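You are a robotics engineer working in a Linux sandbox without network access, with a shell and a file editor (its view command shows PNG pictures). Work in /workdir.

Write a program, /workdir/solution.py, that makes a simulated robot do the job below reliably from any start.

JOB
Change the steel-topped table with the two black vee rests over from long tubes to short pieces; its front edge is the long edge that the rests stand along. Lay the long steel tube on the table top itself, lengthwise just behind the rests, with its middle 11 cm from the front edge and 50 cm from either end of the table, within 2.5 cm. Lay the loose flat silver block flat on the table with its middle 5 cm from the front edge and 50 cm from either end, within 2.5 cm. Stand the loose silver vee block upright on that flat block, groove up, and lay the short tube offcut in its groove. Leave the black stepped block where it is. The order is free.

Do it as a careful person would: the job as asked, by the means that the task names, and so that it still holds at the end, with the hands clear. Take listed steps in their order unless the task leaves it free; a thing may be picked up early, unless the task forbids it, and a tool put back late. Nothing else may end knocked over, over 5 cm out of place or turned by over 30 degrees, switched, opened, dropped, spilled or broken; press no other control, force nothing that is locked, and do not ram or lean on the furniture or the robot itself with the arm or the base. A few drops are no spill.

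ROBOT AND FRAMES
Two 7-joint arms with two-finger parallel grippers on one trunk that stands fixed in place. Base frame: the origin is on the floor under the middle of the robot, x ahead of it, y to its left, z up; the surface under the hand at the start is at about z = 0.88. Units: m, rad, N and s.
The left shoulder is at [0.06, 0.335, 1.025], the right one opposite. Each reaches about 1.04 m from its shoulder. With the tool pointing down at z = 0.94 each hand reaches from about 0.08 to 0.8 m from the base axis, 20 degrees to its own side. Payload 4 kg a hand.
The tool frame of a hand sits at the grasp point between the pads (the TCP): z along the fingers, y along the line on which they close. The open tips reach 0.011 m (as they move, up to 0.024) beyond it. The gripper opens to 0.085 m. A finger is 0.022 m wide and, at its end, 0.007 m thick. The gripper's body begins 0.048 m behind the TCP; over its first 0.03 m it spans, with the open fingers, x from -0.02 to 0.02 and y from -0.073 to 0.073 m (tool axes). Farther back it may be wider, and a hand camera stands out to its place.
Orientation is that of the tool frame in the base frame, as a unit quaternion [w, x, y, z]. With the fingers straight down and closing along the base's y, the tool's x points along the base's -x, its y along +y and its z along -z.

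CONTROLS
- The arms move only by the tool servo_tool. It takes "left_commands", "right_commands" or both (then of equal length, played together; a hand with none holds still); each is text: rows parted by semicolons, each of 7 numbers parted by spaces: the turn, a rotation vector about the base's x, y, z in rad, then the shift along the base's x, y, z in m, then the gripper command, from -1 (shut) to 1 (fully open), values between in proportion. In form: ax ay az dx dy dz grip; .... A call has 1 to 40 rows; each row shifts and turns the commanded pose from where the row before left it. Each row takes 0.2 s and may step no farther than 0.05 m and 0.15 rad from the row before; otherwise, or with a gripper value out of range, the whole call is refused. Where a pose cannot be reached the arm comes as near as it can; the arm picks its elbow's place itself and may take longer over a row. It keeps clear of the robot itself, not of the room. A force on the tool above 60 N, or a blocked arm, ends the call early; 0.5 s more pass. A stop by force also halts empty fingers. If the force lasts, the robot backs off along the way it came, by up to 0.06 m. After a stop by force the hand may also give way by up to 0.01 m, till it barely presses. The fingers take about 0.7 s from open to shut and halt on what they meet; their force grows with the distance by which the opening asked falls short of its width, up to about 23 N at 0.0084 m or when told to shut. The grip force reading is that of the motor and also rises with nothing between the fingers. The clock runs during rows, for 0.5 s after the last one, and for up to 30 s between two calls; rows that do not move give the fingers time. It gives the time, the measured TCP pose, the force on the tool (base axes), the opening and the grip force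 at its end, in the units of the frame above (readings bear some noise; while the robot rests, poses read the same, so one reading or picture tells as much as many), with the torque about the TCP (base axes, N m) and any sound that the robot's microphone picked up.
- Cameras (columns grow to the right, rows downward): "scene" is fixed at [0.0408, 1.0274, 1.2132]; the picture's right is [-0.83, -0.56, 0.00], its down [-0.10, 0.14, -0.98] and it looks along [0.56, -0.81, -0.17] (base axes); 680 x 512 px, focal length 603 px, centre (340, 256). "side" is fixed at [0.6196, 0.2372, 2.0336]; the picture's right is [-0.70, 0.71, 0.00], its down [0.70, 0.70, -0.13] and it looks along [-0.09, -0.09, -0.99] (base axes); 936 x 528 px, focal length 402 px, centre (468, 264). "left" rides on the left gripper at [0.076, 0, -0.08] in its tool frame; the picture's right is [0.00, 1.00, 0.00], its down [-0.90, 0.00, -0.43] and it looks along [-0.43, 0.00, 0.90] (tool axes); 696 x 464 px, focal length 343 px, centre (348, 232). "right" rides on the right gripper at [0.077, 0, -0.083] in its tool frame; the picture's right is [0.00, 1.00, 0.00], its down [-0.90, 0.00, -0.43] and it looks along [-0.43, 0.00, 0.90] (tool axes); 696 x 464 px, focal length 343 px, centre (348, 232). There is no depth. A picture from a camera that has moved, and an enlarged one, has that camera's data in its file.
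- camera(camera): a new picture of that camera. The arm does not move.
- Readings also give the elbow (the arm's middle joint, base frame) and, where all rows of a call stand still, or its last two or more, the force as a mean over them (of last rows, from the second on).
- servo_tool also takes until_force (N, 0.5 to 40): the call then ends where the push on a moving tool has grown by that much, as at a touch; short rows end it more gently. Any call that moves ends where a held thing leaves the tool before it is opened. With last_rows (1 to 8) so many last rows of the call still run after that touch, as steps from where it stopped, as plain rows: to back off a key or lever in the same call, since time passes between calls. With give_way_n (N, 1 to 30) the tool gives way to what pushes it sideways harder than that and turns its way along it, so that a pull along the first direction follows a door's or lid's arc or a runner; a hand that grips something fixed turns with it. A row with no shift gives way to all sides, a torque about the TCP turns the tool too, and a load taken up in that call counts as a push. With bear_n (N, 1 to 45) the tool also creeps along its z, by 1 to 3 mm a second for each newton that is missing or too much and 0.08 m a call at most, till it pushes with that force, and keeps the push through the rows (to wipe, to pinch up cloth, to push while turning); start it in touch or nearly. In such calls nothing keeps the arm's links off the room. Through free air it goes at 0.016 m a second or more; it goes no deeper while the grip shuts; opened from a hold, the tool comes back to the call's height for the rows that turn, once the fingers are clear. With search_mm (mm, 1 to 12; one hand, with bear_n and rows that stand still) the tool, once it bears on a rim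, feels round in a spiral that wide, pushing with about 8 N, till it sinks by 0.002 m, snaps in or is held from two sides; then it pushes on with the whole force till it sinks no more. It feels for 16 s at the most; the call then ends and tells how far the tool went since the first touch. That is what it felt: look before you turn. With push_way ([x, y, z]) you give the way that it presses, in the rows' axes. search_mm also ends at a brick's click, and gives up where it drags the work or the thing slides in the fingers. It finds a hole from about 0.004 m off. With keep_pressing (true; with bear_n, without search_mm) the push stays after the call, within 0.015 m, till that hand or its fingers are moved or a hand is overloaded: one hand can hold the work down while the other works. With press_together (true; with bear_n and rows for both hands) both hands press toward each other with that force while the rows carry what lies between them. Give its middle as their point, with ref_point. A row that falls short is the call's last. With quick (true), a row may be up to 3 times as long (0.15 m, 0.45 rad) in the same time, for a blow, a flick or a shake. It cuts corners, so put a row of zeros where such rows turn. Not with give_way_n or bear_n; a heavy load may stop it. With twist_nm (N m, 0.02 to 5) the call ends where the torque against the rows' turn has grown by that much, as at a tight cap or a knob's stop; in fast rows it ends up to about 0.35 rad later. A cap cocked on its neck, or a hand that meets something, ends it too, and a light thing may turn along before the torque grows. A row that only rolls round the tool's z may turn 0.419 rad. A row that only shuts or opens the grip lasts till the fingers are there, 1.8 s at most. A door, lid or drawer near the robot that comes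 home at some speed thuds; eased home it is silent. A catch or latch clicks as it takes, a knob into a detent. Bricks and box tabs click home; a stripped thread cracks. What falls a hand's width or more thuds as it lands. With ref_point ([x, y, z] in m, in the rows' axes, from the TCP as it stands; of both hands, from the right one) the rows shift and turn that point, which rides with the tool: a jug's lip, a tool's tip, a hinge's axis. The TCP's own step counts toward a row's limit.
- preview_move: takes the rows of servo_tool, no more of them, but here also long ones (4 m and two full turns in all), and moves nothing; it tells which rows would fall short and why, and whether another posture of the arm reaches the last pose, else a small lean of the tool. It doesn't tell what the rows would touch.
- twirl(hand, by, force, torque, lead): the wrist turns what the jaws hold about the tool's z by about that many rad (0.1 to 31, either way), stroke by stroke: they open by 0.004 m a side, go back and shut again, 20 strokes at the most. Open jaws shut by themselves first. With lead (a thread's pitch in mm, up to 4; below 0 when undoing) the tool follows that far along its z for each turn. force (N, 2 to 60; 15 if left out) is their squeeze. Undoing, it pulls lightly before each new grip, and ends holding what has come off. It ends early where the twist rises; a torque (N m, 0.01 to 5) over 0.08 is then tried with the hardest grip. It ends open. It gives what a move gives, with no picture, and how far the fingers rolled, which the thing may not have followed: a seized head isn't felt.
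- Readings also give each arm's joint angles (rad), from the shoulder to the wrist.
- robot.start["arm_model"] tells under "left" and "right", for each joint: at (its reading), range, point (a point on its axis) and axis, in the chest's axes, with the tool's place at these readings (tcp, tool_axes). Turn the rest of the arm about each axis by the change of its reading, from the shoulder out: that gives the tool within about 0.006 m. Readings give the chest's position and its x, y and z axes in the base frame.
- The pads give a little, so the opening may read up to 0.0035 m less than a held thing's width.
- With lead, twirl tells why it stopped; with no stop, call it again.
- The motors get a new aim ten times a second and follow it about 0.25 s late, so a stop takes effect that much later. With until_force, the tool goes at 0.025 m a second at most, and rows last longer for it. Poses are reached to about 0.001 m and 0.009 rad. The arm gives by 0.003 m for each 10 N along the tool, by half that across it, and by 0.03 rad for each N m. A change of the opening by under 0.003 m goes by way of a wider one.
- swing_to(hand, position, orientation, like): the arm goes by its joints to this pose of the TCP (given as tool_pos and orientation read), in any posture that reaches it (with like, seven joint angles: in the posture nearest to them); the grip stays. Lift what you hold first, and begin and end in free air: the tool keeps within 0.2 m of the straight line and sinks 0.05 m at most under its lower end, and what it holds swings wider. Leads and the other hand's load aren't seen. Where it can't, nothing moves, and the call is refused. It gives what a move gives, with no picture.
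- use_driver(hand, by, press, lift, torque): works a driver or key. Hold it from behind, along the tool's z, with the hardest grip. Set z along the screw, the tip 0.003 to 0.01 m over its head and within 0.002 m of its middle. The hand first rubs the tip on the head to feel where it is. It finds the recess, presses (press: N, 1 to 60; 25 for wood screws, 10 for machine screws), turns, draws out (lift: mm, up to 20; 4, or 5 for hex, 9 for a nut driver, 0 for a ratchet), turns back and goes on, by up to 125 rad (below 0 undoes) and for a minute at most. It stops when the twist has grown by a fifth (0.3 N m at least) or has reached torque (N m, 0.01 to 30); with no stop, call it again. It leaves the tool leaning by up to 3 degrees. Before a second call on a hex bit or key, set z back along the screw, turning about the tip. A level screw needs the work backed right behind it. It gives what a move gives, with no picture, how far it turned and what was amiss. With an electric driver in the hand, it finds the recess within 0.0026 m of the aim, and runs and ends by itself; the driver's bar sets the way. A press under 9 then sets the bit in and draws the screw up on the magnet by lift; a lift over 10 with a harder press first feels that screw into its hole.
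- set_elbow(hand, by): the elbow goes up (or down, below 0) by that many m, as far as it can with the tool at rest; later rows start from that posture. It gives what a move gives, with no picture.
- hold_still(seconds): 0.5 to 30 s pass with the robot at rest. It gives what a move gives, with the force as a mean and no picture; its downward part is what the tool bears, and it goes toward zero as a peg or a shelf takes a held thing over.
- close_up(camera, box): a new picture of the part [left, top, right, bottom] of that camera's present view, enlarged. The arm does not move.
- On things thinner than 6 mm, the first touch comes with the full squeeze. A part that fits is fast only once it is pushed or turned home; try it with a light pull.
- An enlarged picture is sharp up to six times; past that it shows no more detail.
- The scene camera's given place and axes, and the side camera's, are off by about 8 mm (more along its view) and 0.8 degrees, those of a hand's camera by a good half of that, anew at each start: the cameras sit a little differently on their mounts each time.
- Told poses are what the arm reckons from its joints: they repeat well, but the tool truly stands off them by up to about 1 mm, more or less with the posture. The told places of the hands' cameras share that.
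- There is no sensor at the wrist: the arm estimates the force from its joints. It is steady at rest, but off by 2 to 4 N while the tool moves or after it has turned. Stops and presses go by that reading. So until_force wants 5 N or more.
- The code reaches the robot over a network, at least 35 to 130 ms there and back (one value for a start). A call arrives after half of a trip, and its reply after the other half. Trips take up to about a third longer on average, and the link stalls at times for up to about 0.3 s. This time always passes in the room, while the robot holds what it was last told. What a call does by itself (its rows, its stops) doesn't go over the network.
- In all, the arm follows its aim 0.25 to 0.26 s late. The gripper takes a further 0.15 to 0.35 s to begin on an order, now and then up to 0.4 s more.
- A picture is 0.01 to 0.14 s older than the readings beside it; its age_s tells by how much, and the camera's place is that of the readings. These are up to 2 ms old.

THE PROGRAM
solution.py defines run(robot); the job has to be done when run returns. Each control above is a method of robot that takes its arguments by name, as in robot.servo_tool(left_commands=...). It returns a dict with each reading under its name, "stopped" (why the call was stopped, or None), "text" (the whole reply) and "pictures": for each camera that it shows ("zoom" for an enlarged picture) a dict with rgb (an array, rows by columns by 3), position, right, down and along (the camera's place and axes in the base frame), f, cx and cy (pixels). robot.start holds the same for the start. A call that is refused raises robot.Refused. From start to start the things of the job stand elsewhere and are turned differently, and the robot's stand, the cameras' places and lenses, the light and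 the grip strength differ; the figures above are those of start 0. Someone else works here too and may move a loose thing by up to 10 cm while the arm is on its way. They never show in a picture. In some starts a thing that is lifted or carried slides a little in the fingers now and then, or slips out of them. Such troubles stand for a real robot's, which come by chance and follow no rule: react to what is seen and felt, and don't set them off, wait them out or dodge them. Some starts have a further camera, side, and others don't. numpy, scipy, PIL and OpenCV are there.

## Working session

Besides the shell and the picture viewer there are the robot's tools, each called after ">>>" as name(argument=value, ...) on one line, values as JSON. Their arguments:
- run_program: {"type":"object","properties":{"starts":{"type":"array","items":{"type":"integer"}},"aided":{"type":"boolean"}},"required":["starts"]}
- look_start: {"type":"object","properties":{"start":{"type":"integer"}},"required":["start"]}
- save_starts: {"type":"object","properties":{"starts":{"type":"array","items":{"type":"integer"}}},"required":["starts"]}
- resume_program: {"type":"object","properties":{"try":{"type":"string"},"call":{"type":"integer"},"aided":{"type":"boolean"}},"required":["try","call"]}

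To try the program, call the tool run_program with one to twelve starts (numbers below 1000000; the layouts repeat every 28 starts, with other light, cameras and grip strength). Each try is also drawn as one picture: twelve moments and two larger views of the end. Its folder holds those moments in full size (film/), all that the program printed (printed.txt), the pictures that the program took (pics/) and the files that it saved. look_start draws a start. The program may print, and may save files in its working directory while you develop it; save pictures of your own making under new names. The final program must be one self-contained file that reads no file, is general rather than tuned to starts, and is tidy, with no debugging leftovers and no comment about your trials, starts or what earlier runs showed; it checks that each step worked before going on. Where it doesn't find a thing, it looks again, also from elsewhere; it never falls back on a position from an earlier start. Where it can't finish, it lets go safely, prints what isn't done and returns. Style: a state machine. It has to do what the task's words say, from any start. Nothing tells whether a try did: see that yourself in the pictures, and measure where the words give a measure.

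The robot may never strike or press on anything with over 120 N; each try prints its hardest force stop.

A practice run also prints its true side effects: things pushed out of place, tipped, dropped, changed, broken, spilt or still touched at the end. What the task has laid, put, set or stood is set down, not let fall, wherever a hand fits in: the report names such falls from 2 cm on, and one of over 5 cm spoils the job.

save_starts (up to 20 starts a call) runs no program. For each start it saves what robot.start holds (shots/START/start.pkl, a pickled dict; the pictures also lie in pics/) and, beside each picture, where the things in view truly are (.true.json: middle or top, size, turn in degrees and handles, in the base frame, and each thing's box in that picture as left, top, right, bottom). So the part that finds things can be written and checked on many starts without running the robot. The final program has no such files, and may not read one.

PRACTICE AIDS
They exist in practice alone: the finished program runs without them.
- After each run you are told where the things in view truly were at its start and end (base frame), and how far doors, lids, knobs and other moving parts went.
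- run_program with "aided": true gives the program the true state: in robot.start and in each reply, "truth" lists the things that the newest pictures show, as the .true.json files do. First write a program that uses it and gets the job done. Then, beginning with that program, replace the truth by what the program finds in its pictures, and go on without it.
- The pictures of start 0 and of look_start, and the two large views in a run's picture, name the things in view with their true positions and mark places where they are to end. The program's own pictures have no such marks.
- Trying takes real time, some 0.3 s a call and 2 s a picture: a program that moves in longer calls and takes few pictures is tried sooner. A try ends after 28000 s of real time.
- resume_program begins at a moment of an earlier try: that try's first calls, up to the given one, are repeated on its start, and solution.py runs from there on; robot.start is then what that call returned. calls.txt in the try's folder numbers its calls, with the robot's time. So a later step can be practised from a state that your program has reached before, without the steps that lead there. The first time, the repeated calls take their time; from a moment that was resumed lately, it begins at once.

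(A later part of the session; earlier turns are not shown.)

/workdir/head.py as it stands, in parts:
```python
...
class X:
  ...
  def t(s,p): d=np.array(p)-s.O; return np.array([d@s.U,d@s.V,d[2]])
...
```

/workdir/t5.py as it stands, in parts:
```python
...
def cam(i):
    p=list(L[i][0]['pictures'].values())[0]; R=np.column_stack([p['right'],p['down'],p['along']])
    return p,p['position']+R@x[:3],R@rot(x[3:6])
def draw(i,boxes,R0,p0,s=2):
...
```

View /workdir/v/a.png

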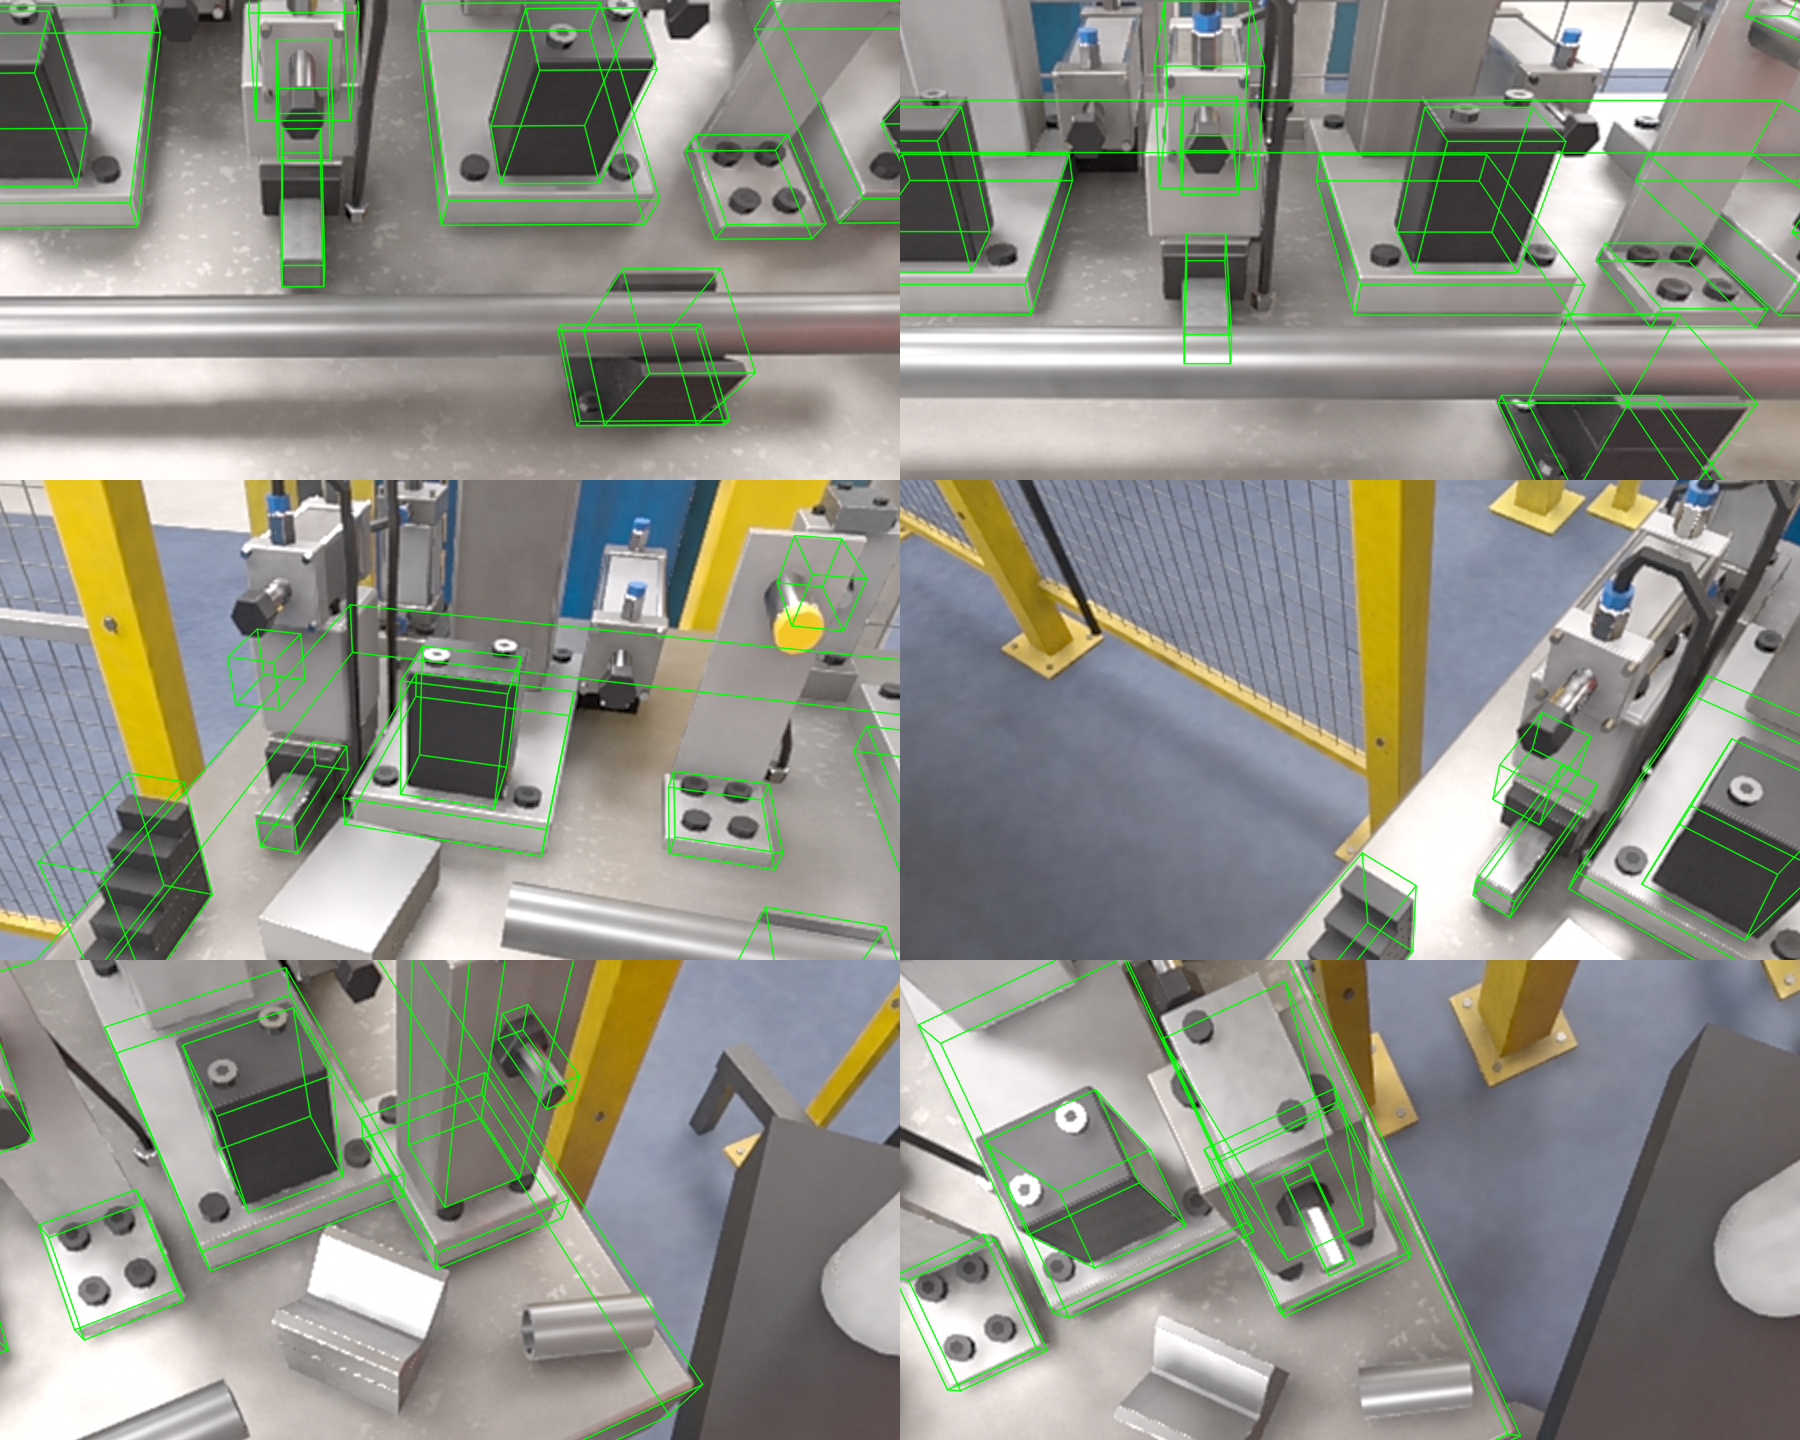

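```bash
cd /workdir; mkdir -p src; cat > src/a_geometry.py <<'E'
"""Change the fixture table over from long tubes to short pieces.

One arm does the work and sees with its hand camera. The table and the parts are found by
matching their outlines to the edges in several pictures; grasps and paths are checked against a
box model of the hand and the table. `Changeover` at the end of the file is the state machine.
"""
import itertools
from dataclasses import dataclass
from enum import Enum, auto

import cv2
import numpy as np
from scipy.spatial.transform import Rotation

X, Y, Z = np.eye(3)
DEG = np.pi / 180


# ---------------------------------------------------------------------------- geometry

def turn(vector):
    return Rotation.from_rotvec(vector).as_matrix()


def turn_between(start, end):
    return Rotation.from_matrix(end @ start.T).as_rotvec()


def length(vector):
    return np.linalg.norm(vector, axis=-1)


def unit(vector):
    return vector / np.maximum(length(vector), 1e-12)[..., None]


def wrap(angle):
    return (angle + np.pi) % (2 * np.pi) - np.pi


def bearing(vector):
    return np.arctan2(vector[1], vector[0])


def lattice(*axes):
    return np.stack(np.meshgrid(*axes, indexing="ij"), -1).reshape(-1, len(axes))


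class Pose:
    """A rigid transform; calling it maps points from its frame into the parent frame."""

    def __init__(self, R=np.eye(3), p=(0, 0, 0)):
        self.R, self.p = np.asarray(R, float), np.asarray(p, float)

    def __call__(self, points):
        return np.asarray(points) @ self.R.T + self.p

    def __matmul__(self, other):
        return Pose(self.R @ other.R, self(other.p))

    def inv(self):
        return Pose(self.R.T, -self.p @ self.R)

    def shifted(self, shift):
        return Pose(self.R, self.p + shift)

    def nudged(self, twist):
        """Shift by twist[:3] and turn by twist[3:] about the own origin, in the parent's axes."""
        return Pose(turn(twist[3:]) @ self.R, self.p + twist[:3])

    def twist_to(self, other):
        return np.r_[other.p - self.p, turn_between(self.R, other.R)]


class Solid:
    """Boxes (x0, x1, y0, y1, z0, z1) in a common frame."""

    def __init__(self, boxes, pose=Pose()):
        boxes = np.array(boxes, float).reshape(-1, 3, 2)
        self.low, self.high, self.pose = boxes.min(2), boxes.max(2), pose

    def distance(self, points):
        """Signed distance of each point from the nearest box."""
        local = self.pose.inv()(points)[:, None]
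        outside = np.maximum(self.low - local, local - self.high)
        return (length(np.maximum(outside, 0)) + np.minimum(outside.max(2), 0)).min(1)

    def hides(self, points, eye):
        """Whether a box stands between each point and the eye."""
        inverse = self.pose.inv()
        eye = inverse(eye)
        rays = (inverse(points) - eye)[:, None] + 1e-12
        a, b = (self.low + 0.001 - eye) / rays, (self.high - 0.001 - eye) / rays
        enter, leave = np.minimum(a, b).max(2), np.maximum(a, b).min(2)
        return ((enter < leave) & (enter < 0.99) & (enter > 0)).any(1)

    def corners(self):
        return [self.pose(lattice(*zip(low, high))) for low, high in zip(self.low, self.high)]

    def surface(self, spacing):
        points = []
        for low, high in zip(self.low, self.high):
            counts = np.ceil((high - low) / spacing).astype(int) + 1
            grid = lattice(*map(np.linspace, low, high, counts))
            points.append(grid[((grid == low) | (grid == high)).any(1)])
        return self.pose(np.vstack(points))


class Outline:
    """Sample points on the edges of a shape.

    A sample is (point, tangent, normals of the two faces that meet there, number of these faces
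    that must face the eye, swell). A swell moves the point from the axis of a round body to its
    silhouette.
    """

    def __init__(self, samples):
        self.points, self.tangents, self.normals, self.needed, self.swell = (
            np.array(column, float) for column in zip(*samples))

    def facing(self, eye):
        sight = unit(eye - self.points)
        shown = (np.einsum("nkj,nj->nk", self.normals, sight) > 0.12).sum(1) >= self.needed
        across = np.cross(self.tangents, sight)
        shown &= length(across) > 0.4
        points = self.points + self.swell[:, None] * unit(across)
        return points[shown], self.tangents[shown]


def edge(start, end, spacing, normals=(Z, Z), needed=0, swell=0.0):
    start, span = np.array(start, float), np.subtract(end, start)
    count = int(round(length(span) / spacing))
    return [(start + span * (i + 0.5) / count, unit(span), normals, needed, swell)
            for i in range(count)]


def prism_edges(x0, x1, profile, spacing):
    """Edges of a counter-clockwise (y, z) profile drawn out along x."""
    corners = np.c_[np.zeros(len(profile)), profile]
    sides = np.roll(corners, -1, 0) - corners
    normals = unit(np.cross(sides, X))
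    samples = []
    for i, corner in enumerate(corners):
        needed = 1 if np.cross(sides[i - 1], sides[i])[0] > 0 else 2
        samples += edge(corner + x0 * X, corner + x1 * X, spacing, normals[[i - 1, i]], needed)
        for x, end in ((x0, -X), (x1, X)):
            start = corner + x * X
            samples += edge(start, start + sides[i], spacing, (end, normals[i]), 1)
    return samples


def box_edges(box, spacing):
    x0, x1, y0, y1, z0, z1 = box
    return prism_edges(x0, x1, [(y0, z0), (y1, z0), (y1, z1), (y0, z1)], spacing)


def tube_edges(half, radius, bore, spacing):
    samples = []
    for side in (-1, 1):
        samples += edge(-half * X, half * X, spacing, swell=side * radius)
        end = side * X
        for angle in np.arange(0, 360, 20) * DEG:
            out = np.cos(angle) * Y + np.sin(angle) * Z
            samples.append((half * end + radius * out, np.cross(X, out), (end, out), 1, 0))
            samples.append((half * end + bore * out, np.cross(X, out), (0.4 * end,) * 2, 1, 0))
    return samples
E
cat > src/b_models.py <<'E'


# ---------------------------------------------------------------------------- the table
# Table frame: origin on the top at the middle of the front edge, x along that edge, y into the
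# table, z up.

NOMINAL_TABLE_HEIGHT = 0.88
TABLE_TOP = (-0.5, 0.5, 0.0, 0.45, -0.04, 0.0)
REST_X, REST_Y, REST_HALF_WIDTH, REST_HEIGHT, REST_SEAT = 0.2, 0.06, 0.025, 0.041, 0.0387
RESTS = [(x - half, x + half, REST_Y - REST_HALF_WIDTH, REST_Y + REST_HALF_WIDTH, 0, height)
         for x in (-REST_X, REST_X) for half, height in ((0.02, REST_HEIGHT), (0.032, 0.005))]
STATIONS = [box for x in (-0.354, -0.084, 0.171, 0.371)
            for box in ((x - 0.051, x + 0.051, 0.149, 0.3, 0, 0.016),
                        (x - 0.024, x + 0.024, 0.16, 0.204, 0.016, 0.075))]
FEET = [(-0.242, -0.193, 0.168, 0.23, 0, 0.01), (0.255, 0.303, 0.139, 0.2, 0, 0.01),
        (0.418, 0.487, 0.104, 0.19, 0, 0.014), (0.04, 0.06, 0.111, 0.15, 0, 0.015),
        (-0.44, -0.42, 0.12, 0.16, 0, 0.015)]
UPRIGHTS = [(0.427, 0.477, 0.115, 0.167, 0, 0.147), (0.446, 0.458, 0.088, 0.12, 0.098, 0.112)]
FIXTURES = RESTS + STATIONS + FEET + UPRIGHTS
TABLE_OUTLINE = Outline(
    edge((-0.5, 0, 0), (0.5, 0, 0), 0.008)
    + [sample for x in (-0.5, 0.5) for sample in edge((x, 0, 0), (x, 0.2, 0), 0.008)]
    + [sample for box in RESTS + STATIONS + FEET for sample in box_edges(box, 0.012)
       if sample[0][1] < 0.21])


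# ---------------------------------------------------------------------------- the hand

FULL_OPENING = 0.0853
PAD_HALF_WIDTH, PAD_LENGTH = 0.011, 0.0375


def tip_reach(opening):
    """How far the finger tips stand beyond the TCP; they swing on an arc as they close."""
    return np.sqrt(0.057 ** 2 - (opening / 2 - 0.006) ** 2) - 0.033


def finger_boxes(opening):
    inner, tip = opening / 2, tip_reach(opening)
    links = [(0.011, inner, inner + 0.007, tip - 0.007, tip),
             (0.011, inner, inner + 0.012, tip - 0.036, tip - 0.007),
             (0.014, inner, inner + 0.02, tip - 0.044, tip - 0.036),
             (0.018, inner - 0.004, inner + 0.031, tip - 0.06, tip - 0.044),
             (0.02, 0.0, max(inner + 0.031, 0.05 + 0.45 * inner), -0.09, -0.044)]
    return [(-half, half, side * y0, side * y1, z0, z1)
            for half, y0, y1, z0, z1 in links for side in (-1, 1)]


def pad_outline(opening):
    """The bright side faces of the two pads, which the hand camera always sees."""
    inner, tip, samples = opening / 2, tip_reach(opening), []
    for side in (-1, 1):
        corners = [(PAD_HALF_WIDTH, side * (inner + y), tip - back) for y, back in
                   ((0.0009, 0.0012), (0.0059, 0.0012), (0.0059, 0.0367), (0.0009, 0.0367))]
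        for start, end in zip(corners, corners[1:] + corners[:1]):
            samples += edge(start, end, 0.0012 if start[2] == end[2] else 0.003)
    return Outline(samples)
E
cat > src/c_vision.py <<'E'


# ---------------------------------------------------------------------------- seeing

DIRECTIONS = 12


def edge_kernel(angle):
    """A derivative across the direction of an edge, averaged along it."""
    y, x = np.mgrid[-6:7, -6:7]
    across, along = x * np.cos(angle) + y * np.sin(angle), y * np.cos(angle) - x * np.sin(angle)
    kernel = across * np.exp(-0.5 * (across / 0.9) ** 2 - 0.5 * (along / 2.5) ** 2)
    return (kernel / (kernel * across).sum()).astype(np.float32)


class View:
    """One picture with its camera, reduced to thin edges sorted by direction."""

    def __init__(self, picture, tool=None, opening=None):
        axes = np.column_stack([picture["right"], picture["down"], picture["along"]])
        self.told = Pose(Rotation.from_matrix(axes).as_matrix(), picture["position"])
        self.pose, self.tool, self.opening = self.told, tool, opening
        self.f, self.centre = picture["f"], np.array([picture["cx"], picture["cy"]]) - 0.5
        self.rgb = np.ascontiguousarray(picture["rgb"], np.uint8)
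        self.size = np.array(self.rgb.shape[1::-1])
        self.clear = np.pad(np.ones(self.size[::-1] - 8, np.uint8), 4)
        self.slopes = self._slopes()
        self._responses = {}

    def _slopes(self):
        """Edge strength for each direction, in units of the picture's noise."""
        logs = np.log(self.rgb.astype(np.float32) + 30)
        image = np.dstack([logs.mean(2), logs[..., 0] - logs[..., 2]])
        slopes = np.stack([length(cv2.filter2D(image, -1, edge_kernel(i * np.pi / DIRECTIONS)))
                           for i in range(DIRECTIONS)])
        slopes *= np.clip((slopes / (slopes.max(0) + 1e-9) - 0.6) / 0.25, 0, 1)
        return slopes / np.float32(max(1.6 * np.percentile(slopes.max(0), 35), 0.004))

    def correct(self, mount_error):
        """Apply the camera's mounting error and blank out the fingers."""
        self.pose = self.told @ mount_error
        fingers = Solid(finger_boxes(self.opening), self.pose.inv() @ self.tool)
        for corners in fingers.corners():
            hull = cv2.convexHull(self.pixels(corners).astype(np.int32))
            cv2.fillConvexPoly(self.clear, hull, 0)
            cv2.polylines(self.clear, [hull], True, 0, 7)
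        self._responses.clear()

    def pixels(self, points):
        return points[..., :2] / np.maximum(points[..., 2:], 0.01) * self.f + self.centre

    def cell(self, pixels):
        index = np.clip(pixels + 0.5, 0, self.size - 1).astype(np.intp)
        return index[..., 1], index[..., 0]

    def on_level(self, pixels, height):
        rays = np.c_[(pixels - self.centre) / self.f, np.ones(len(pixels))] @ self.pose.R.T
        return self.pose.p + rays * (height - self.pose.p[2]) / np.minimum(rays[:, 2:], -1e-3)

    def draw(self, points, tangents):
        """Pixels, normals and direction numbers of edge samples given in the camera's frame."""
        pixels = self.pixels(points)
        along = unit(self.pixels(points + 1e-4 * tangents) - pixels)
        normals = along[:, ::-1] * (1, -1)
        directions = np.round(bearing(normals.T) * DIRECTIONS / np.pi).astype(int) % DIRECTIONS
        return pixels, normals, directions

    def response(self, spread):
        """How much an edge within `spread` pixels stands out from the clutter around it."""
        if spread not in self._responses:
            disc = cv2.getStructuringElement(cv2.MORPH_ELLIPSE, (2 * spread + 1,) * 2)
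            layers = []
            for i, slope in enumerate(self.slopes):
                angle = i * np.pi / DIRECTIONS
                step = np.round([np.sin(angle), np.cos(angle)]).astype(int)
                crest = slope >= np.maximum(*(np.roll(slope, s, (0, 1)) for s in (step, -step)))
                layer = cv2.dilate(crest * self.clear * slope ** 2 / (slope ** 2 + 2), disc)
                layer = cv2.GaussianBlur(layer, (0, 0), 0.6 * spread)
                layers.append(layer - 0.6 * cv2.blur(layer, (8 * spread + 9,) * 2))
            self._responses[spread] = np.stack(layers).astype(np.float16)
        return self._responses[spread]

    def nearest_edges(self, pixels, normals, directions, reach):
        """Offset along each normal to the best edge within reach, and how distinct it is."""
        steps = np.arange(-np.ceil(reach) - 1, np.ceil(reach) + 2)
        spots = np.round(pixels[:, None] + steps[:, None] * normals[:, None])
        offsets = ((spots - pixels[:, None]) * normals[:, None]).sum(2)
        profile = self.slopes[(directions[:, None], *self.cell(spots))]
        middle = profile[:, 1:-1]
        crest = (middle >= profile[:, :-2]) & (middle >= profile[:, 2:])
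        distinct = crest * middle ** 2 / (middle ** 2 + 1)
        merit = distinct * middle ** 0.25 * np.exp(-(steps[1:-1] / reach) ** 2)
        rows, best = np.arange(len(pixels)), merit.argmax(1)
        around = rows[:, None], best[:, None] + np.arange(3)
        weights = profile[around] ** 2 + 1e-9
        return (offsets[around] * weights).sum(1) / weights.sum(1), distinct[rows, best]


def sweep(view, outline, pose, shifts, spread):
    """Edge response of an outline at a pose for each of many shifts, all in the camera's frame."""
    points, tangents = outline.facing(pose.inv().p)
    points = pose(points)
    directions = view.draw(points, tangents @ pose.R.T)[2]
    cells = view.cell(view.pixels(points + shifts[:, None]))
    return view.response(spread)[(directions, *cells)].mean(1, dtype=np.float32)


@dataclass
class Match:
    """The visible samples of an outline in one view, with the edges found beside them."""
    points: np.ndarray
    pixels: np.ndarray
    normals: np.ndarray
    misses: np.ndarray
    distinct: np.ndarray
    reach: float
    share: float


def match(view, outline, pose, reach, solids=()):
    """Pair an outline, posed in the camera's frame, with the edges within `reach` metres."""
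    points, tangents = outline.facing(pose.inv().p)
    placed = pose(points)
    pixels, normals, directions = view.draw(placed, tangents @ pose.R.T)
    shown = (view.clear[view.cell(pixels)] > 0) & (placed[:, 2] > 0.03)
    for solid in solids:
        shown &= ~solid.hides(view.pose(placed), view.pose.p)
    if shown.sum() < 8:
        return None
    reach = max(reach * view.f / np.median(placed[shown, 2]), 2.0)
    found = view.nearest_edges(pixels[shown], normals[shown], directions[shown], reach)
    return Match(points[shown], pixels[shown], normals[shown], *found, reach, shown.mean())


def align(views, outline, place, spreads, reaches, solids=()):
    """Fit the parameters of place(parameters, view), the outline's pose in each camera's frame.

    `spreads` are the parameters' expected sizes. Returns the parameters, the share of the visible
    outline that lies on edges, and how many whole views of the outline that amounts to.
    """
    values, prior = np.zeros(len(spreads)), np.diag(1 / np.square(spreads))
    for reach in reaches:
        rows = []
        for view in views:
            pair = match(view, outline, place(values, view), reach, solids)
            if pair:
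                moved = [view.pixels(place(values + step, view)(pair.points)) - pair.pixels
                         for step in 1e-5 * np.eye(len(values))]
                rates = (np.array(moved) * pair.normals).sum(2).T / 1e-5
                rows.append(np.c_[np.c_[rates, pair.misses] / (0.4 * pair.reach), pair.distinct])
        if not rows:
            return values, 0.0, 0.0
        rows = np.vstack(rows)
        rates, misses, distinct = rows[:, :-2], rows[:, -2], rows[:, -1]
        step = np.zeros(len(values))
        for softness in (4, 1, 1, 1):
            weighted = rates.T * distinct / (1 + (misses - rates @ step) ** 2 / softness) ** 2
            step = np.linalg.solve(weighted @ rates + prior, weighted @ misses - prior @ values)
        values = values + step
    pairs = [match(view, outline, place(values, view), 0.0016, solids) for view in views]
    shares = [pair.share for pair in pairs if pair]
    fits = [np.mean(pair.distinct * np.exp(-1.5 * (pair.misses / pair.reach) ** 2))
            for pair in pairs if pair]
    return values, np.dot(fits, shares) / max(sum(shares), 1e-9), sum(shares)


def find_camera_shift(views):
    """How far the hand camera sits off its told place, from where the pads appear."""
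    outline = pad_outline(np.mean([view.opening for view in views]))
    steps = np.arange(-0.016, 0.0161, 0.001)
    shifts = lattice(steps, steps, 2 * steps)
    scores = sum(sweep(view, outline, view.told.inv() @ view.tool, -shifts, 2) for view in views)
    rough = shifts[scores.argmax()]
    fine, quality, _ = align(
        views, outline, lambda x, view: (view.told.inv() @ view.tool).shifted(-rough - x),
        [0.003] * 3, (0.0012, 0.0008, 0.0006))
    return rough + fine, quality


def table_guesses(views):
    """Take each long straight line for the table's front edge and slide the table along it."""
    slides, guesses = np.arange(-0.5, 0.5, 0.008), []
    shifts = lattice(slides, (-0.008, 0, 0.008), [0])
    lines = []
    for view in views:
        edges = cv2.Canny(cv2.GaussianBlur(view.rgb, (0, 0), 1.2), 30, 70) * view.clear
        found = cv2.HoughLinesP(edges, 1, DEG / 2, 60, minLineLength=90, maxLineGap=8)
        for ends in () if found is None else found.reshape(-1, 2, 2):
            start, end = view.on_level(ends, NOMINAL_TABLE_HEIGHT)
            if 0.1 < length(end - start) < 1.1 and length((start + end)[:2] / 2) < 1.3:
                lines.append((length(ends[1] - ends[0]), (start + end) / 2, bearing(end - start)))
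    for _, middle, heading in sorted(lines, key=lambda line: -line[0])[:40]:
        for flip in (0, np.pi):
            pose = Pose(turn((heading + flip) * Z), middle)
            if pose.inv().p[1] > 0.2:
                continue
            scores = sum(sweep(view, TABLE_OUTLINE, view.pose.inv() @ pose,
                               shifts @ pose.R.T @ view.pose.R, 4) for view in views)
            guesses.append((scores.max(), pose.shifted(pose.R @ shifts[scores.argmax()])))
    return [pose for _, pose in sorted(guesses, key=lambda guess: -guess[0])[:8]]


def find_table(views):
    """The table's pose and the quality of its fit."""
    best, freedom = (None, 0.0), np.eye(6)[[0, 1, 2, 5]]
    for guess in table_guesses(views):
        values, quality, seen = align(
            views, TABLE_OUTLINE, lambda x, view: view.pose.inv() @ guess.nudged(x @ freedom),
            (0.02, 0.02, 0.003, 0.05), (0.012, 0.008, 0.006, 0.004, 0.003),
            [Solid(FIXTURES, guess)])
        if seen > 0.2 and quality > best[1]:
            best = guess.nudged(values @ freedom), quality
    return best
E
cat > dev.py <<'E'
import glob,pickle,json,time,sys
exec(compile(''.join(open(f).read() for f in sorted(glob.glob('/workdir/src/*.py'))),'solution_all','exec'))
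def truth(s):
    return {t['name']:t for f in glob.glob(f'/workdir/shots/{s}/pics/*.true.json') for t in json.load(open(f))['things']}
def toolpose(r,h):
    w,x,y,z=r[h+'_orientation']; return Pose(Rotation.from_quat([x,y,z,w]).as_matrix(),r[h+'_tool_pos'])
np.set_printoptions(suppress=True,linewidth=200)
E
cat > t7.py <<'E'
from dev import *
for s in range(32):
    d=pickle.load(open(f'shots/{s}/start.pkl','rb'));T=truth(s);t=time.time();o=f'{s}';vs=[]
    for h in('left','right'):
        v=View(d['pictures'][h],toolpose(d,h),d[h+'_grip_width']);sh,q=find_camera_shift([v]);o+=f' {(sh*1000).round(1)} {q:.2f}';v.correct(Pose(p=sh));vs.append(v)
    t1=time.time();tb,q=find_table(vs)
    print(o,((tb([0,.06,.039])-T['long tube']['centre'])*1000).round(1),round(bearing(tb.R[:,0])/DEG,2),round(q,2),round(t1-t,1),round(time.time()-t1,1))
E
python3 t7.py
```

```text
0 [ -3.5  -3.  -11.3] 0.92 [ 0.4 -2.   4.1] 0.87 [ 1.6  1.1 -1.1] -134.98 0.63 0.9 1.3
1 [-0.7  0.6 -5. ] 0.93 [ 0.7 -3.1 -6.6] 0.87 [-0.9 -3.7 -6.4] -134.91 0.64 0.9 1.4
2 [-3.9  2.  -1.5] 0.91 [5.2 0.  0.2] 0.92 [ 2.3 -0.9 -9.4] -135.18 0.67 0.9 1.3
3 [-3.3 -0.9 -5.3] 0.91 [-8.4  1.   1.2] 0.89 [-1.7 -1.  -6.7] -135.13 0.62 0.9 1.3
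4 [-4.2 -0.6  1.7] 0.92 [-0.2  8.   8.4] 0.87 [ 0.6 -1.4 -2.3] -134.67 0.59 0.9 1.3
5 [ 3.7  0.2 12.6] 0.91 [ 16.  -10.8  -7.4] 0.78 [-16.3  14.2  -4.7] -134.43 0.43 0.9 1.3
6 [ 1.4 -4.3  0.3] 0.93 [-2.3  2.  -0.8] 0.91 [ 1.7  0.2 -4.7] -134.55 0.6 0.9 1.4
7 [ 1.2 -0.2 -3.5] 0.91 [-1.4  2.   8.1] 0.88 [  6.2  -0.2 -11.2] -134.97 0.67 0.9 1.3
8 [ 4.4 -1.8  6.8] 0.88 [2.3 2.9 9.7] 0.89 [ 5.3  4.4 -5.2] -134.99 0.61 1.0 1.4
9 [ 6.4  0.  -1. ] 0.91 [0.1 0.3 1.7] 0.89 [-0.1  1.2 -1.9] -134.82 0.62 1.0 1.5
10 [-0.2 -4.   7. ] 0.88 [ 5.3 -6.2 -4.7] 0.88 [ 5.8  1.  -1.9] -134.55 0.56 1.0 1.4
11 [ -0.9   1.3 -13.8] 0.92 [-1.   0.1  5. ] 0.91 [ 2.7  1.7 -1.1] -134.98 0.63 1.0 1.4
12 [1.8 1.7 2.2] 0.88 [ 2.6 -3.4 -1.9] 0.90 [  6.5  -2.2 -14.2] -135.43 0.67 1.0 1.4
13 [-2.2  0.  -3.2] 0.91 [-0.1  2.1  4. ] 0.91 [ 1.5 -0.1 -0.3] -134.99 0.62 1.0 1.5
14 [-3.2  0.9  1.9] 0.78 [ 0.3 -0.1  5.5] 0.90 [-4.1 -6.5 -3. ] -134.76 0.57 1.0 1.5
15 [-0.4 -4.   4.1] 0.89 [-2.2  3.1 -2.1] 0.90 [ 2.8 -0.4 -9.1] -135.29 0.64 0.9 1.4
16 [-2.6 -1.2 -1.9] 0.92 [ 2.2 -4.5 -3.8] 0.92 [ 2.7 -0.  -3.6] -134.87 0.64 1.0 1.4
17 [ 0.9 -0.2  2.2] 0.91 [-0.4  1.2  8.5] 0.86 [ 2.2 -0.5 -7.8] -134.81 0.66 1.0 1.5
18 [-3.1  1.7 14.7] 0.87 [-2.7  4.   6.6] 0.89 [-0.2  1.3 -2.9] -134.68 0.68 0.9 1.5
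19 [0.1 5.2 1. ] 0.87 [ 5.  -4.1  6.9] 0.91 [ 1.3 -1.3 -2.3] -134.77 0.62 1.0 1.5
20 [0.4 1.  6. ] 0.90 [-0.3 -2.2 -3.3] 0.91 [-0.7 -2.4 -3.4] -134.65 0.63 0.9 1.5
21 [-2.3  0.2  2.2] 0.91 [-3.  -1.9  0.7] 0.80 [-0.2 -2.8 -2.1] -135.0 0.62 1.0 1.4
22 [3.2 0.  2.2] 0.90 [-1.1  3.   4.7] 0.90 [4.7 0.  3.3] -135.17 0.57 1.0 1.4
23 [-0.6  1.1  0.7] 0.89 [ 1.1 -2.3  5.8] 0.89 [ 3.6 -0.1 -7.3] -134.96 0.68 0.9 1.5
24 [1.2 3.9 2. ] 0.89 [ 2.2  1.8 -1.5] 0.87 [ 0.6 -0.2 -2.1] -134.87 0.59 1.0 1.5
25 [ 0.2  4.6 -0.2] 0.91 [-1.2 -2.8  2.5] 0.88 [0.1 1.5 1. ] -134.73 0.65 1.0 1.4
26 [1.2 3.8 0.7] 0.92 [1.2 1.1 3.4] 0.91 [ 1.3  0.9 -1.2] -134.8 0.59 1.0 1.6
27 [-0.3 -0.7 -0.9] 0.93 [1.8 4.2 4. ] 0.88 [ 3.7 -1.5 -1.8] -134.83 0.61 1.1 1.7
28 [-1.2  2.   7.8] 0.91 [ 4.5 -2.1 -4.9] 0.92 [-2.6  0.1 -9.4] -134.2 0.6 1.1 1.5
29 [ 1.1 -1.   3.4] 0.89 [-0.6 -2.7  1.6] 0.91 [ 0.2  0.8 -4.4] -134.36 0.6 1.0 1.5
30 [-2.2 -2.8 -1.9] 0.89 [-4.2  1.9 11.7] 0.87 [ 4.3  0.5 -5.7] -134.83 0.68 1.0 1.5
31 [2.  0.7 0.2] 0.95 [ 0.9 -2.3  9.9] 0.91 [  4.5  -3.2 -10.5] -135.27 0.6 1.1 1.6
```

```bash
cd /workdir; python3 - <<'E'
s=open('src/b_models.py').read()
a=s.index('UPRIGHTS = ');b=s.index('FIXTURES = ')
s=s[:a]+'''UPRIGHTS = [
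    (0.427, 0.477, 0.115, 0.167, 0, 0.147), (0.446, 0.458, 0.088, 0.12, 0.098, 0.112),  # end stop
    (0.028, 0.085, 0.145, 0.21, 0, 0.15), (0.04, 0.06, 0.111, 0.15, 0.075, 0.097),  # middle slide
    (-0.452, -0.395, 0.152, 0.21, 0, 0.175), (-0.44, -0.42, 0.118, 0.16, 0.095, 0.12),  # end slide
    (0.257, 0.301, 0.185, 0.21, 0, 0.14), (0.269, 0.289, 0.13, 0.19, 0.1, 0.128),  # sensors
    (-0.228, -0.208, 0.15, 0.21, 0.1, 0.128),
    (-0.5, 0.5, 0.21, 0.45, 0, 0.21), (-0.8, 0.8, 0.42, 0.6, 0, 1.2)]  # rear clamps and fence
'''+s[b:]
s=s.replace('''def pad_outline(''','''@lru_cache(maxsize=None)
def hand_points(opening):
    return np.vstack([Solid(finger_boxes(opening)).surface(0.009), Solid(HAND_BODY).surface(0.016)])


def hand_axes(heading, lean=0.0):
    """Fingers down with the camera toward `heading`, then the tips swung that way by `lean`."""
    return turn(heading * Z) @ np.diag([1.0, -1, -1]) @ turn(lean * Y)


def heading_and_swing(axes):
    """Split a tool orientation into a turn about the vertical and a swing away from it."""
    _, _, z, w = Rotation.from_matrix(axes @ hand_axes(0)).as_quat()
    heading = wrap(2 * np.arctan2(z, w))
    return heading, Rotation.from_matrix(hand_axes(heading).T @ axes).as_rotvec()


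def pad_outline(''')
s=s.replace('''PAD_HALF_WIDTH, PAD_LENGTH = 0.011, 0.0375
''','''PAD_HALF_WIDTH, PAD_LENGTH = 0.011, 0.0375
HAND_BODY = [(-0.03, 0.03, -0.04, 0.04, -0.09, -0.06), (-0.041, 0.041, -0.041, 0.041, -0.25, -0.09),
             (-0.054, -0.04, -0.018, 0.018, -0.115, -0.074),
             (0.04, 0.096, -0.022, 0.022, -0.115, -0.072), (0.04, 0.082, -0.045, 0.045, -0.157, -0.133)]
''')
s+='''

# ---------------------------------------------------------------------------- the loose parts
# Part frames: origin at the middle, x along the length (the groove, the bore), z up.

@dataclass(eq=False)
class Part:
    name: str
    half: np.ndarray
    outline: Outline
    boxes: list
    stances: list  # (orientation, turn after which it looks the same); the usual one comes first
    is_round: bool = False

    def solid(self, pose):
        return Solid(self.boxes, pose)

    def drop(self, axes):
        """Height of the middle above the lowest point."""
        if self.is_round:
            return abs(axes[2, 0]) * self.half[0] + length(axes[2, 1:]) * self.half[1]
        return np.abs(axes[2]) @ self.half


UPRIGHT, ON_SIDE, ON_END, OVERTURNED = (turn(v * DEG) for v in (0 * X, 90 * X, 90 * Y, 180 * X))
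TUBE_RADIUS = 0.0125


def tube_part(name, half, spacing, stances):
    slabs = [(-half, half, -y, y, -z, z) for y, z in
             (TUBE_RADIUS * np.array([np.cos(a * DEG), np.sin(a * DEG)]) for a in (15, 45, 75))]
    return Part(name, np.array([half, TUBE_RADIUS, TUBE_RADIUS]),
                Outline(tube_edges(half, TUBE_RADIUS, 0.0098, spacing)), slabs, stances, True)


def flat_part():
    x, y, z = half = np.array([0.0375, 0.025, 0.0125])
    box = (-x, x, -y, y, -z, z)
    return Part("flat block", half, Outline(box_edges(box, 0.005)), [box],
                [(UPRIGHT, 180), (ON_SIDE, 180), (ON_END, 180)])


def vee_part():
    x, y, z = half = np.array([0.0275, 0.025, 0.0225])
    side = [(y, -z), (y, z), (0.02, z), (0.0015, z - 0.0185)]
    profile = side + [(-a, b) for a, b in reversed(side)]
    boxes = [(-x, x, sign * inner, sign * y, -z, z - 0.02 + inner)
             for sign in (-1, 1) for inner in (0, 0.005, 0.01, 0.015, 0.02)]
    return Part("vee block", half, Outline(prism_edges(-x, x, profile, 0.006)), boxes,
                [(UPRIGHT, 180), (ON_SIDE, 360), (ON_END, 360), (OVERTURNED, 180)])


def stepped_part():
    x, y, z = half = np.array([0.0125, 0.03, 0.025])
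    steps = [(y - 0.012 * i, y - 0.012 * (i + 1), z - 0.01 * i) for i in range(5)]
    profile = [(-y, -z), (y, -z)] + [(a, top) for *ends, top in steps for a in ends]
    return Part("stepped block", half, Outline(prism_edges(-x, x, profile, 0.006)),
                [(-x, x, a, b, -z, top) for a, b, top in steps], [(UPRIGHT, 360)])


TUBE = tube_part("long tube", 0.31, 0.008, [(UPRIGHT, 180)])
OFFCUT = tube_part("tube offcut", 0.026, 0.004, [(UPRIGHT, 180), (ON_END, 1)])
FLAT, VEE, STEPPED = flat_part(), vee_part(), stepped_part()
'''
open('src/b_models.py','w').write(s)
s=open('src/a_geometry.py').read()
s=s.replace("from enum import Enum, auto\n","from enum import Enum, auto\nfrom functools import lru_cache\n")
open('src/a_geometry.py','w').write(s)
s=open('src/c_vision.py').read()
s=s.replace('''    steps = np.arange(-0.016, 0.0161, 0.001)
    shifts = lattice(steps, steps, 2 * steps)
    scores = sum(sweep(view, outline, view.told.inv() @ view.tool, -shifts, 2) for view in views)
    rough = shifts[scores.argmax()]
''','''    steps = np.arange(-0.024, 0.0241, 0.001)
    layers = [lattice(steps, steps, [depth]) for depth in np.arange(-0.036, 0.0361, 0.002)]
    scores = [sum(sweep(view, outline, view.told.inv() @ view.tool, -shifts, 2) for view in views)
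              for shifts in layers]
    rough = np.vstack(layers)[np.argmax(scores)]
''')
open('src/c_vision.py','w').write(s)
E
cat > src/d_arm.py <<'E'


# ---------------------------------------------------------------------------- moving

class Arm:
    """One arm with its hand and camera."""

    MAX_ROWS = 40
    MAX_WRIST_TURN = 135 * DEG

    def __init__(self, robot, side):
        self.robot, self.side, self.reading = robot, side, robot.start
        model = robot.start["arm_model"][side]
        chest = Pose(np.transpose(robot.start["chest axes"]), robot.start["chest position"])
        self.shoulder, elbow, wrist = chest(model["point"])[[1, 3, 5]]
        self.span = length(elbow - self.shoulder) + length(wrist - elbow)
        self.hand_length = length(chest(model["tcp"]) - wrist)
        self.asked_opening = FULL_OPENING
        self.mount_error = None

    @property
    def pose(self):
        w, x, y, z = self.reading[self.side + "_orientation"]
        return Pose(Rotation.from_quat([x, y, z, w]).as_matrix(),
                    self.reading[self.side + "_tool_pos"])

    @property
    def opening(self):
        return self.reading[self.side + "_grip_width"]

    def outward(self, point):
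        return bearing(point - self.shoulder)

    def wrist_turn(self, pose):
        return wrap(heading_and_swing(pose.R)[0] - self.outward(pose.p))

    def spare_reach(self, pose):
        """Distance of the wrist from where the arm would be fully stretched or fully folded."""
        distance = length(pose(-self.hand_length * Z) - self.shoulder)
        return min(self.span - distance, distance - 0.28)

    def reaches(self, pose, spare=0.008):
        return self.spare_reach(pose) > spare and abs(self.wrist_turn(pose)) < self.MAX_WRIST_TURN

    def between(self, start, end, shares):
        """Poses on the straight way, turning the way round that the wrist allows."""
        h0, h1 = (self.outward(pose.p) + self.wrist_turn(pose) for pose in (start, end))
        s0, s1 = (heading_and_swing(pose.R)[1] for pose in (start, end))
        return [Pose(hand_axes(h0 + t * (h1 - h0)) @ turn(s0 + t * (s1 - s0)),
                     start.p + t * (end.p - start.p)) for t in shares]

    def _stations(self, way, speed, spin):
        """The pose after each row, speeding up and slowing down on each leg."""
        stations = []
        for start, end in zip([self.pose] + way, way):
            ends = self.between(start, end, np.linspace(0, 1, 5))
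            angle = sum(length(turn_between(a.R, b.R)) for a, b in zip(ends, ends[1:]))
            rows = int(np.ceil(max(length(end.p - start.p) / speed, angle / spin, 0.01) / 0.2))
            pace = np.r_[0.4, np.ones(rows), 0.4] if rows > 1 else np.ones(1)
            stations += self.between(start, end, np.cumsum(pace) / pace.sum())
        return stations

    def _rows(self, stations):
        grip = np.clip(2 * self.asked_opening / FULL_OPENING - 1, -1, 1)
        twists = [a.twist_to(b) for a, b in zip([self.pose] + stations, stations)]
        rows = [" ".join(f"{value:.6f}" for value in (*t[3:], *t[:3], grip)) for t in twists]
        return {self.side + "_commands": ";".join(rows)}

    def can_follow(self, way):
        stations = []
        for start, end in zip([self.pose] + way, way):
            count = min(self.MAX_ROWS // len(way), 6)
            stations += self.between(start, end, np.arange(1, count + 1) / count)
        try:
            return "fall short" not in self.robot.preview_move(**self._rows(stations))["text"]
        except self.robot.Refused:
            return False

    def follow(self, way, speed=0.2, spin=0.6, **options):
        """Move through the poses; returns why the robot stopped early, or None."""
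        stations = self._stations(way, speed, spin)
        stations += stations[-1:]
        for first in range(0, len(stations), self.MAX_ROWS):
            rows = self._rows(stations[first:first + self.MAX_ROWS])
            self.reading = self.robot.servo_tool(**rows, **options)
            if self.reading["stopped"]:
                return self.reading["stopped"]
        return None

    def swing(self, pose):
        """Go to a pose in free air by the joints, ending with the elbow up."""
        x, y, z, w = Rotation.from_matrix(pose.R).as_quat().tolist()
        model = self.robot.start["arm_model"][self.side]
        like = np.array(model["at"])
        like[[0, 2, 4]] = np.sign(model["axis"][0][2]) * self.outward(pose.p), 0, 0
        like[6] = np.sign(model["axis"][6][2]) * self.wrist_turn(pose)
        self.reading = self.robot.swing_to(hand=self.side, position=pose.p.tolist(),
                                           orientation=[w, x, y, z], like=like.tolist())

    def set_fingers(self, opening):
        if abs(opening - self.asked_opening) > 1e-4:
            self.asked_opening = opening
            self.reading = self.robot.servo_tool(**self._rows([self.pose]))

    def look(self):
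        picture = self.robot.camera(camera=self.side)["pictures"][self.side]
        view = View(picture, self.pose, self.opening)
        if self.mount_error:
            view.correct(self.mount_error)
        return view
E
cat > src/e_plan.py <<'E'


# ---------------------------------------------------------------------------- planning

def clearance(points, solids):
    return min(solid.distance(points).min() for solid in solids)


def viewpoints(arm, target, solids, distance=0.2):
    """Yield tool poses that show the target, each from another direction than those before."""
    options = []
    for aside, lean, offset in lattice(np.arange(-90, 91, 30), np.arange(0, 61, 10), (-0.07, 0, 0.07)):
        axes = hand_axes(arm.outward(target) + aside * DEG, lean * DEG)
        pose = Pose(axes, target + axes @ (0, offset, -distance))
        if arm.reaches(pose, 0.015):
            sight = unit(pose((0.076, 0, -0.08)) - target)
            cost = np.arccos(sight[2]) + (0.2 * lean + 0.08 * abs(aside)) * DEG + abs(offset)
            options.append([cost, sight, pose])
    while options:
        options.sort(key=lambda option: option[0])
        _, sight, pose = options.pop(0)
        if clearance(pose(hand_points(FULL_OPENING)), solids) > 0.03:
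            yield pose
            for option in options:
                option[0] += 4 * max(0.45 - length(option[1] - sight), 0)
E
cat > collect.py <<'E'

import pickle
def run(robot):
    arms={s:Arm(robot,s) for s in('left','right')};vs=[]
    for s,a in arms.items():
        v=View(robot.start['pictures'][s],a.pose,a.opening);v.correct(Pose(p=find_camera_shift([v])[0]));vs.append(v)
    table,q=find_table(vs)
    a=arms['right'];h=-50*DEG
    a.follow([Pose(a.pose.R,[*a.pose.p[:2],1.2])])
    a.swing(Pose(hand_axes(h+100*DEG),a.shoulder+turn(h*Z)@[.28,0,.2]));print(a.reading['stopped'],a.reading['right_joint angles'],a.reading['t'])
    a=arms['left'];solids=[Solid(FIXTURES+[TABLE_TOP],table)];log=[];first=True
    f=open('log.txt','w')
    for x,n,d in((.39,3,.2),(0,2,.22),(-.39,3,.2)):
        for pose in itertools.islice(viewpoints(a,table([x,.06,.01]),solids,d),n):
            if first: a.swing(pose);first=False
            else: a.follow([pose])
            print(x,table.inv()(pose.p).round(3),a.reading['stopped'],a.reading['left_joint angles'],a.reading['t'],a.pose.twist_to(pose).round(4),file=f)
            r=robot.camera(camera='left');log.append((r['pictures']['left'],{k:v for k,v in a.reading.items() if k!='pictures'}))
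    pickle.dump(log,open('log.pkl','wb'))
E
cat src/*.py collect.py > solution.py
```

```text
(no output)
```

>>> run_program(starts=[1,5], aided=true)

```text
start 1: the program ran to its end; ended at 43 s after 18 calls; force stops 0; side effects: none; picture: runs/005_start1/film.png
truly, at the start (base frame, m): long tube middle [0.608, 0.241, 0.919], turned -135.0 degrees; transfer table top [0.615, 0.233, 0.88], turned -135.0 degrees; setup block middle [0.87, 0.502, 0.892], turned -45.0 degrees; vee block middle [0.389, -0.051, 0.902], turned 12.0 degrees; tube offcut middle [0.295, -0.084, 0.892], turned -64.0 degrees
truly, at the end (base frame, m): long tube middle [0.608, 0.241, 0.919], turned -135.0 degrees; transfer table top [0.615, 0.233, 0.88], turned -135.0 degrees; setup block middle [0.87, 0.502, 0.892], turned -45.0 degrees; vee block middle [0.389, -0.051, 0.902], turned 12.0 degrees; tube offcut middle [0.295, -0.084, 0.892], turned -64.0 degrees; step block middle [0.926, 0.573, 0.905], turned -45.0 degrees
None [-0.901, -0.038, -0.019, 1.321, -0.005, 1.859, 1.754] 8.8

start 5: the program ran to its end; ended at 41 s after 18 calls; force stops 0; side effects: none; picture: runs/005_start5/film.png
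truly, at the start (base frame, m): long tube middle [0.608, 0.17, 0.919], turned -135.0 degrees; transfer table top [0.615, 0.163, 0.88], turned -135.0 degrees; setup block middle [0.851, 0.453, 0.892], turned 63.0 degrees; vee block middle [0.291, -0.16, 0.902], turned -162.0 degrees; tube offcut middle [0.366, -0.1, 0.892], turned -150.0 degrees
truly, at the end (base frame, m): long tube middle [0.608, 0.17, 0.919], turned -135.0 degrees; transfer table top [0.615, 0.163, 0.88], turned -135.0 degrees; setup block middle [0.851, 0.453, 0.892], turned 63.0 degrees; vee block middle [0.291, -0.16, 0.902], turned -162.0 degrees; tube offcut middle [0.366, -0.1, 0.892], turned -150.0 degrees; step block middle [0.926, 0.502, 0.905], turned -45.0 degrees
None [-0.904, -0.038, -0.021, 1.321, -0.005, 1.859, 1.754] 8.8
```

```bash
cd /workdir; cat runs/*start1/log.txt; df -h . | tail -1
```

```text
0.39 [0.385 0.026 0.207] None [1.112, 0.138, 0.229, 1.616, -0.04, 1.216, 0.049] 16.9 [ 0.0002 -0.0003  0.0005 -0.0024 -0.0011 -0.0016]
0.39 [ 0.311 -0.041  0.163] None [1.292, -0.161, 1.025, 2.224, -0.7, 0.85, 1.627] 19.9 [ 0.     -0.0002 -0.0005  0.002  -0.0023 -0.0007]
0.39 [ 0.491 -0.019  0.163] None [1.515, 0.33, -0.229, 1.745, 0.752, 1.386, -2.126] 27.8 [ 0.0007  0.0007 -0.0007 -0.0023 -0.0009 -0.0003]
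0 [0.022 0.029 0.227] None [0.342, 0.375, 0.304, 1.244, -0.133, 1.363, 0.106] 31.7 [-0.0009 -0.0013  0.0003  0.0045  0.0019  0.0027]
0 [ 0.083 -0.054  0.179] None [0.412, -0.141, 0.215, 2.213, 0.15, 0.374, -0.15] 34.0 [-0.0001  0.0011 -0.0005 -0.0038 -0.0017  0.0019]
-0.39 [-0.305  0.007  0.183] None [-0.028, 0.747, 0.48, 0.901, -0.414, 1.038, 0.195] 37.3 [-0.0002  0.0002 -0.0001 -0.0024 -0.0002 -0.0031]
-0.39 [-0.392 -0.086  0.163] None [-0.559, 0.885, 0.08, 0.744, -0.663, 1.119, 1.066] 39.6 [ 0.0007 -0.      0.0005  0.0054  0.0009  0.0011]
-0.39 [-0.243 -0.032  0.11 ] None [-0.89, 0.829, -1.066, 1.916, -0.812, -0.705, 1.243] 43.1 [-0.0005 -0.0002 -0.0005  0.     -0.0064  0.0008]
/dev/vda        252G  1.7G   80G   3% /
```

```bash
cd /workdir; python3 - <<'E'
s=open('src/e_plan.py').read()
a=s.index('def viewpoints')
s=s[:a]+'''def viewpoints(arm, target, solids, distance=0.2):
    """Yield tool poses that show the target, each from another direction than those before."""
    options = []
    for aside, lean, x, y in lattice((-60, -30, 0, 30, 60), np.arange(0, 61, 10), (0, -0.04),
                                     (-0.09, -0.045, 0, 0.045, 0.09)):
        axes = hand_axes(arm.outward(target) + aside * DEG, lean * DEG)
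        pose = Pose(axes, target + axes @ (x, y, -distance))
        if arm.reaches(pose, 0.015):
            sight = unit(pose(CAMERA_PLACE) - target)
            cost = np.arccos(sight[2]) + (0.3 * lean + 0.3 * abs(aside)) * DEG + 0.5 * abs(y)
            options.append([cost, sight, pose])
    while options:
        options.sort(key=lambda option: option[0])
        _, sight, pose = options.pop(0)
        if clearance(pose(hand_points(FULL_OPENING)), solids) > 0.03:
            yield pose
            for option in options:
                option[0] += 4 * max(0.38 - length(option[1] - sight), 0)
'''
open('src/e_plan.py','w').write(s)
s=open('src/b_models.py').read()
s=s.replace("HAND_BODY = [","CAMERA_PLACE = (0.076, 0, -0.08)\nHAND_BODY = [")
open('src/b_models.py','w').write(s)
s=open('collect.py').read()
s=s.replace(";print(a.reading['stopped'],a.reading['right_joint angles'],a.reading['t'])","")
open('collect.py','w').write(s)
E
cat src/*.py collect.py > solution.py
```

```text
(no output)
```

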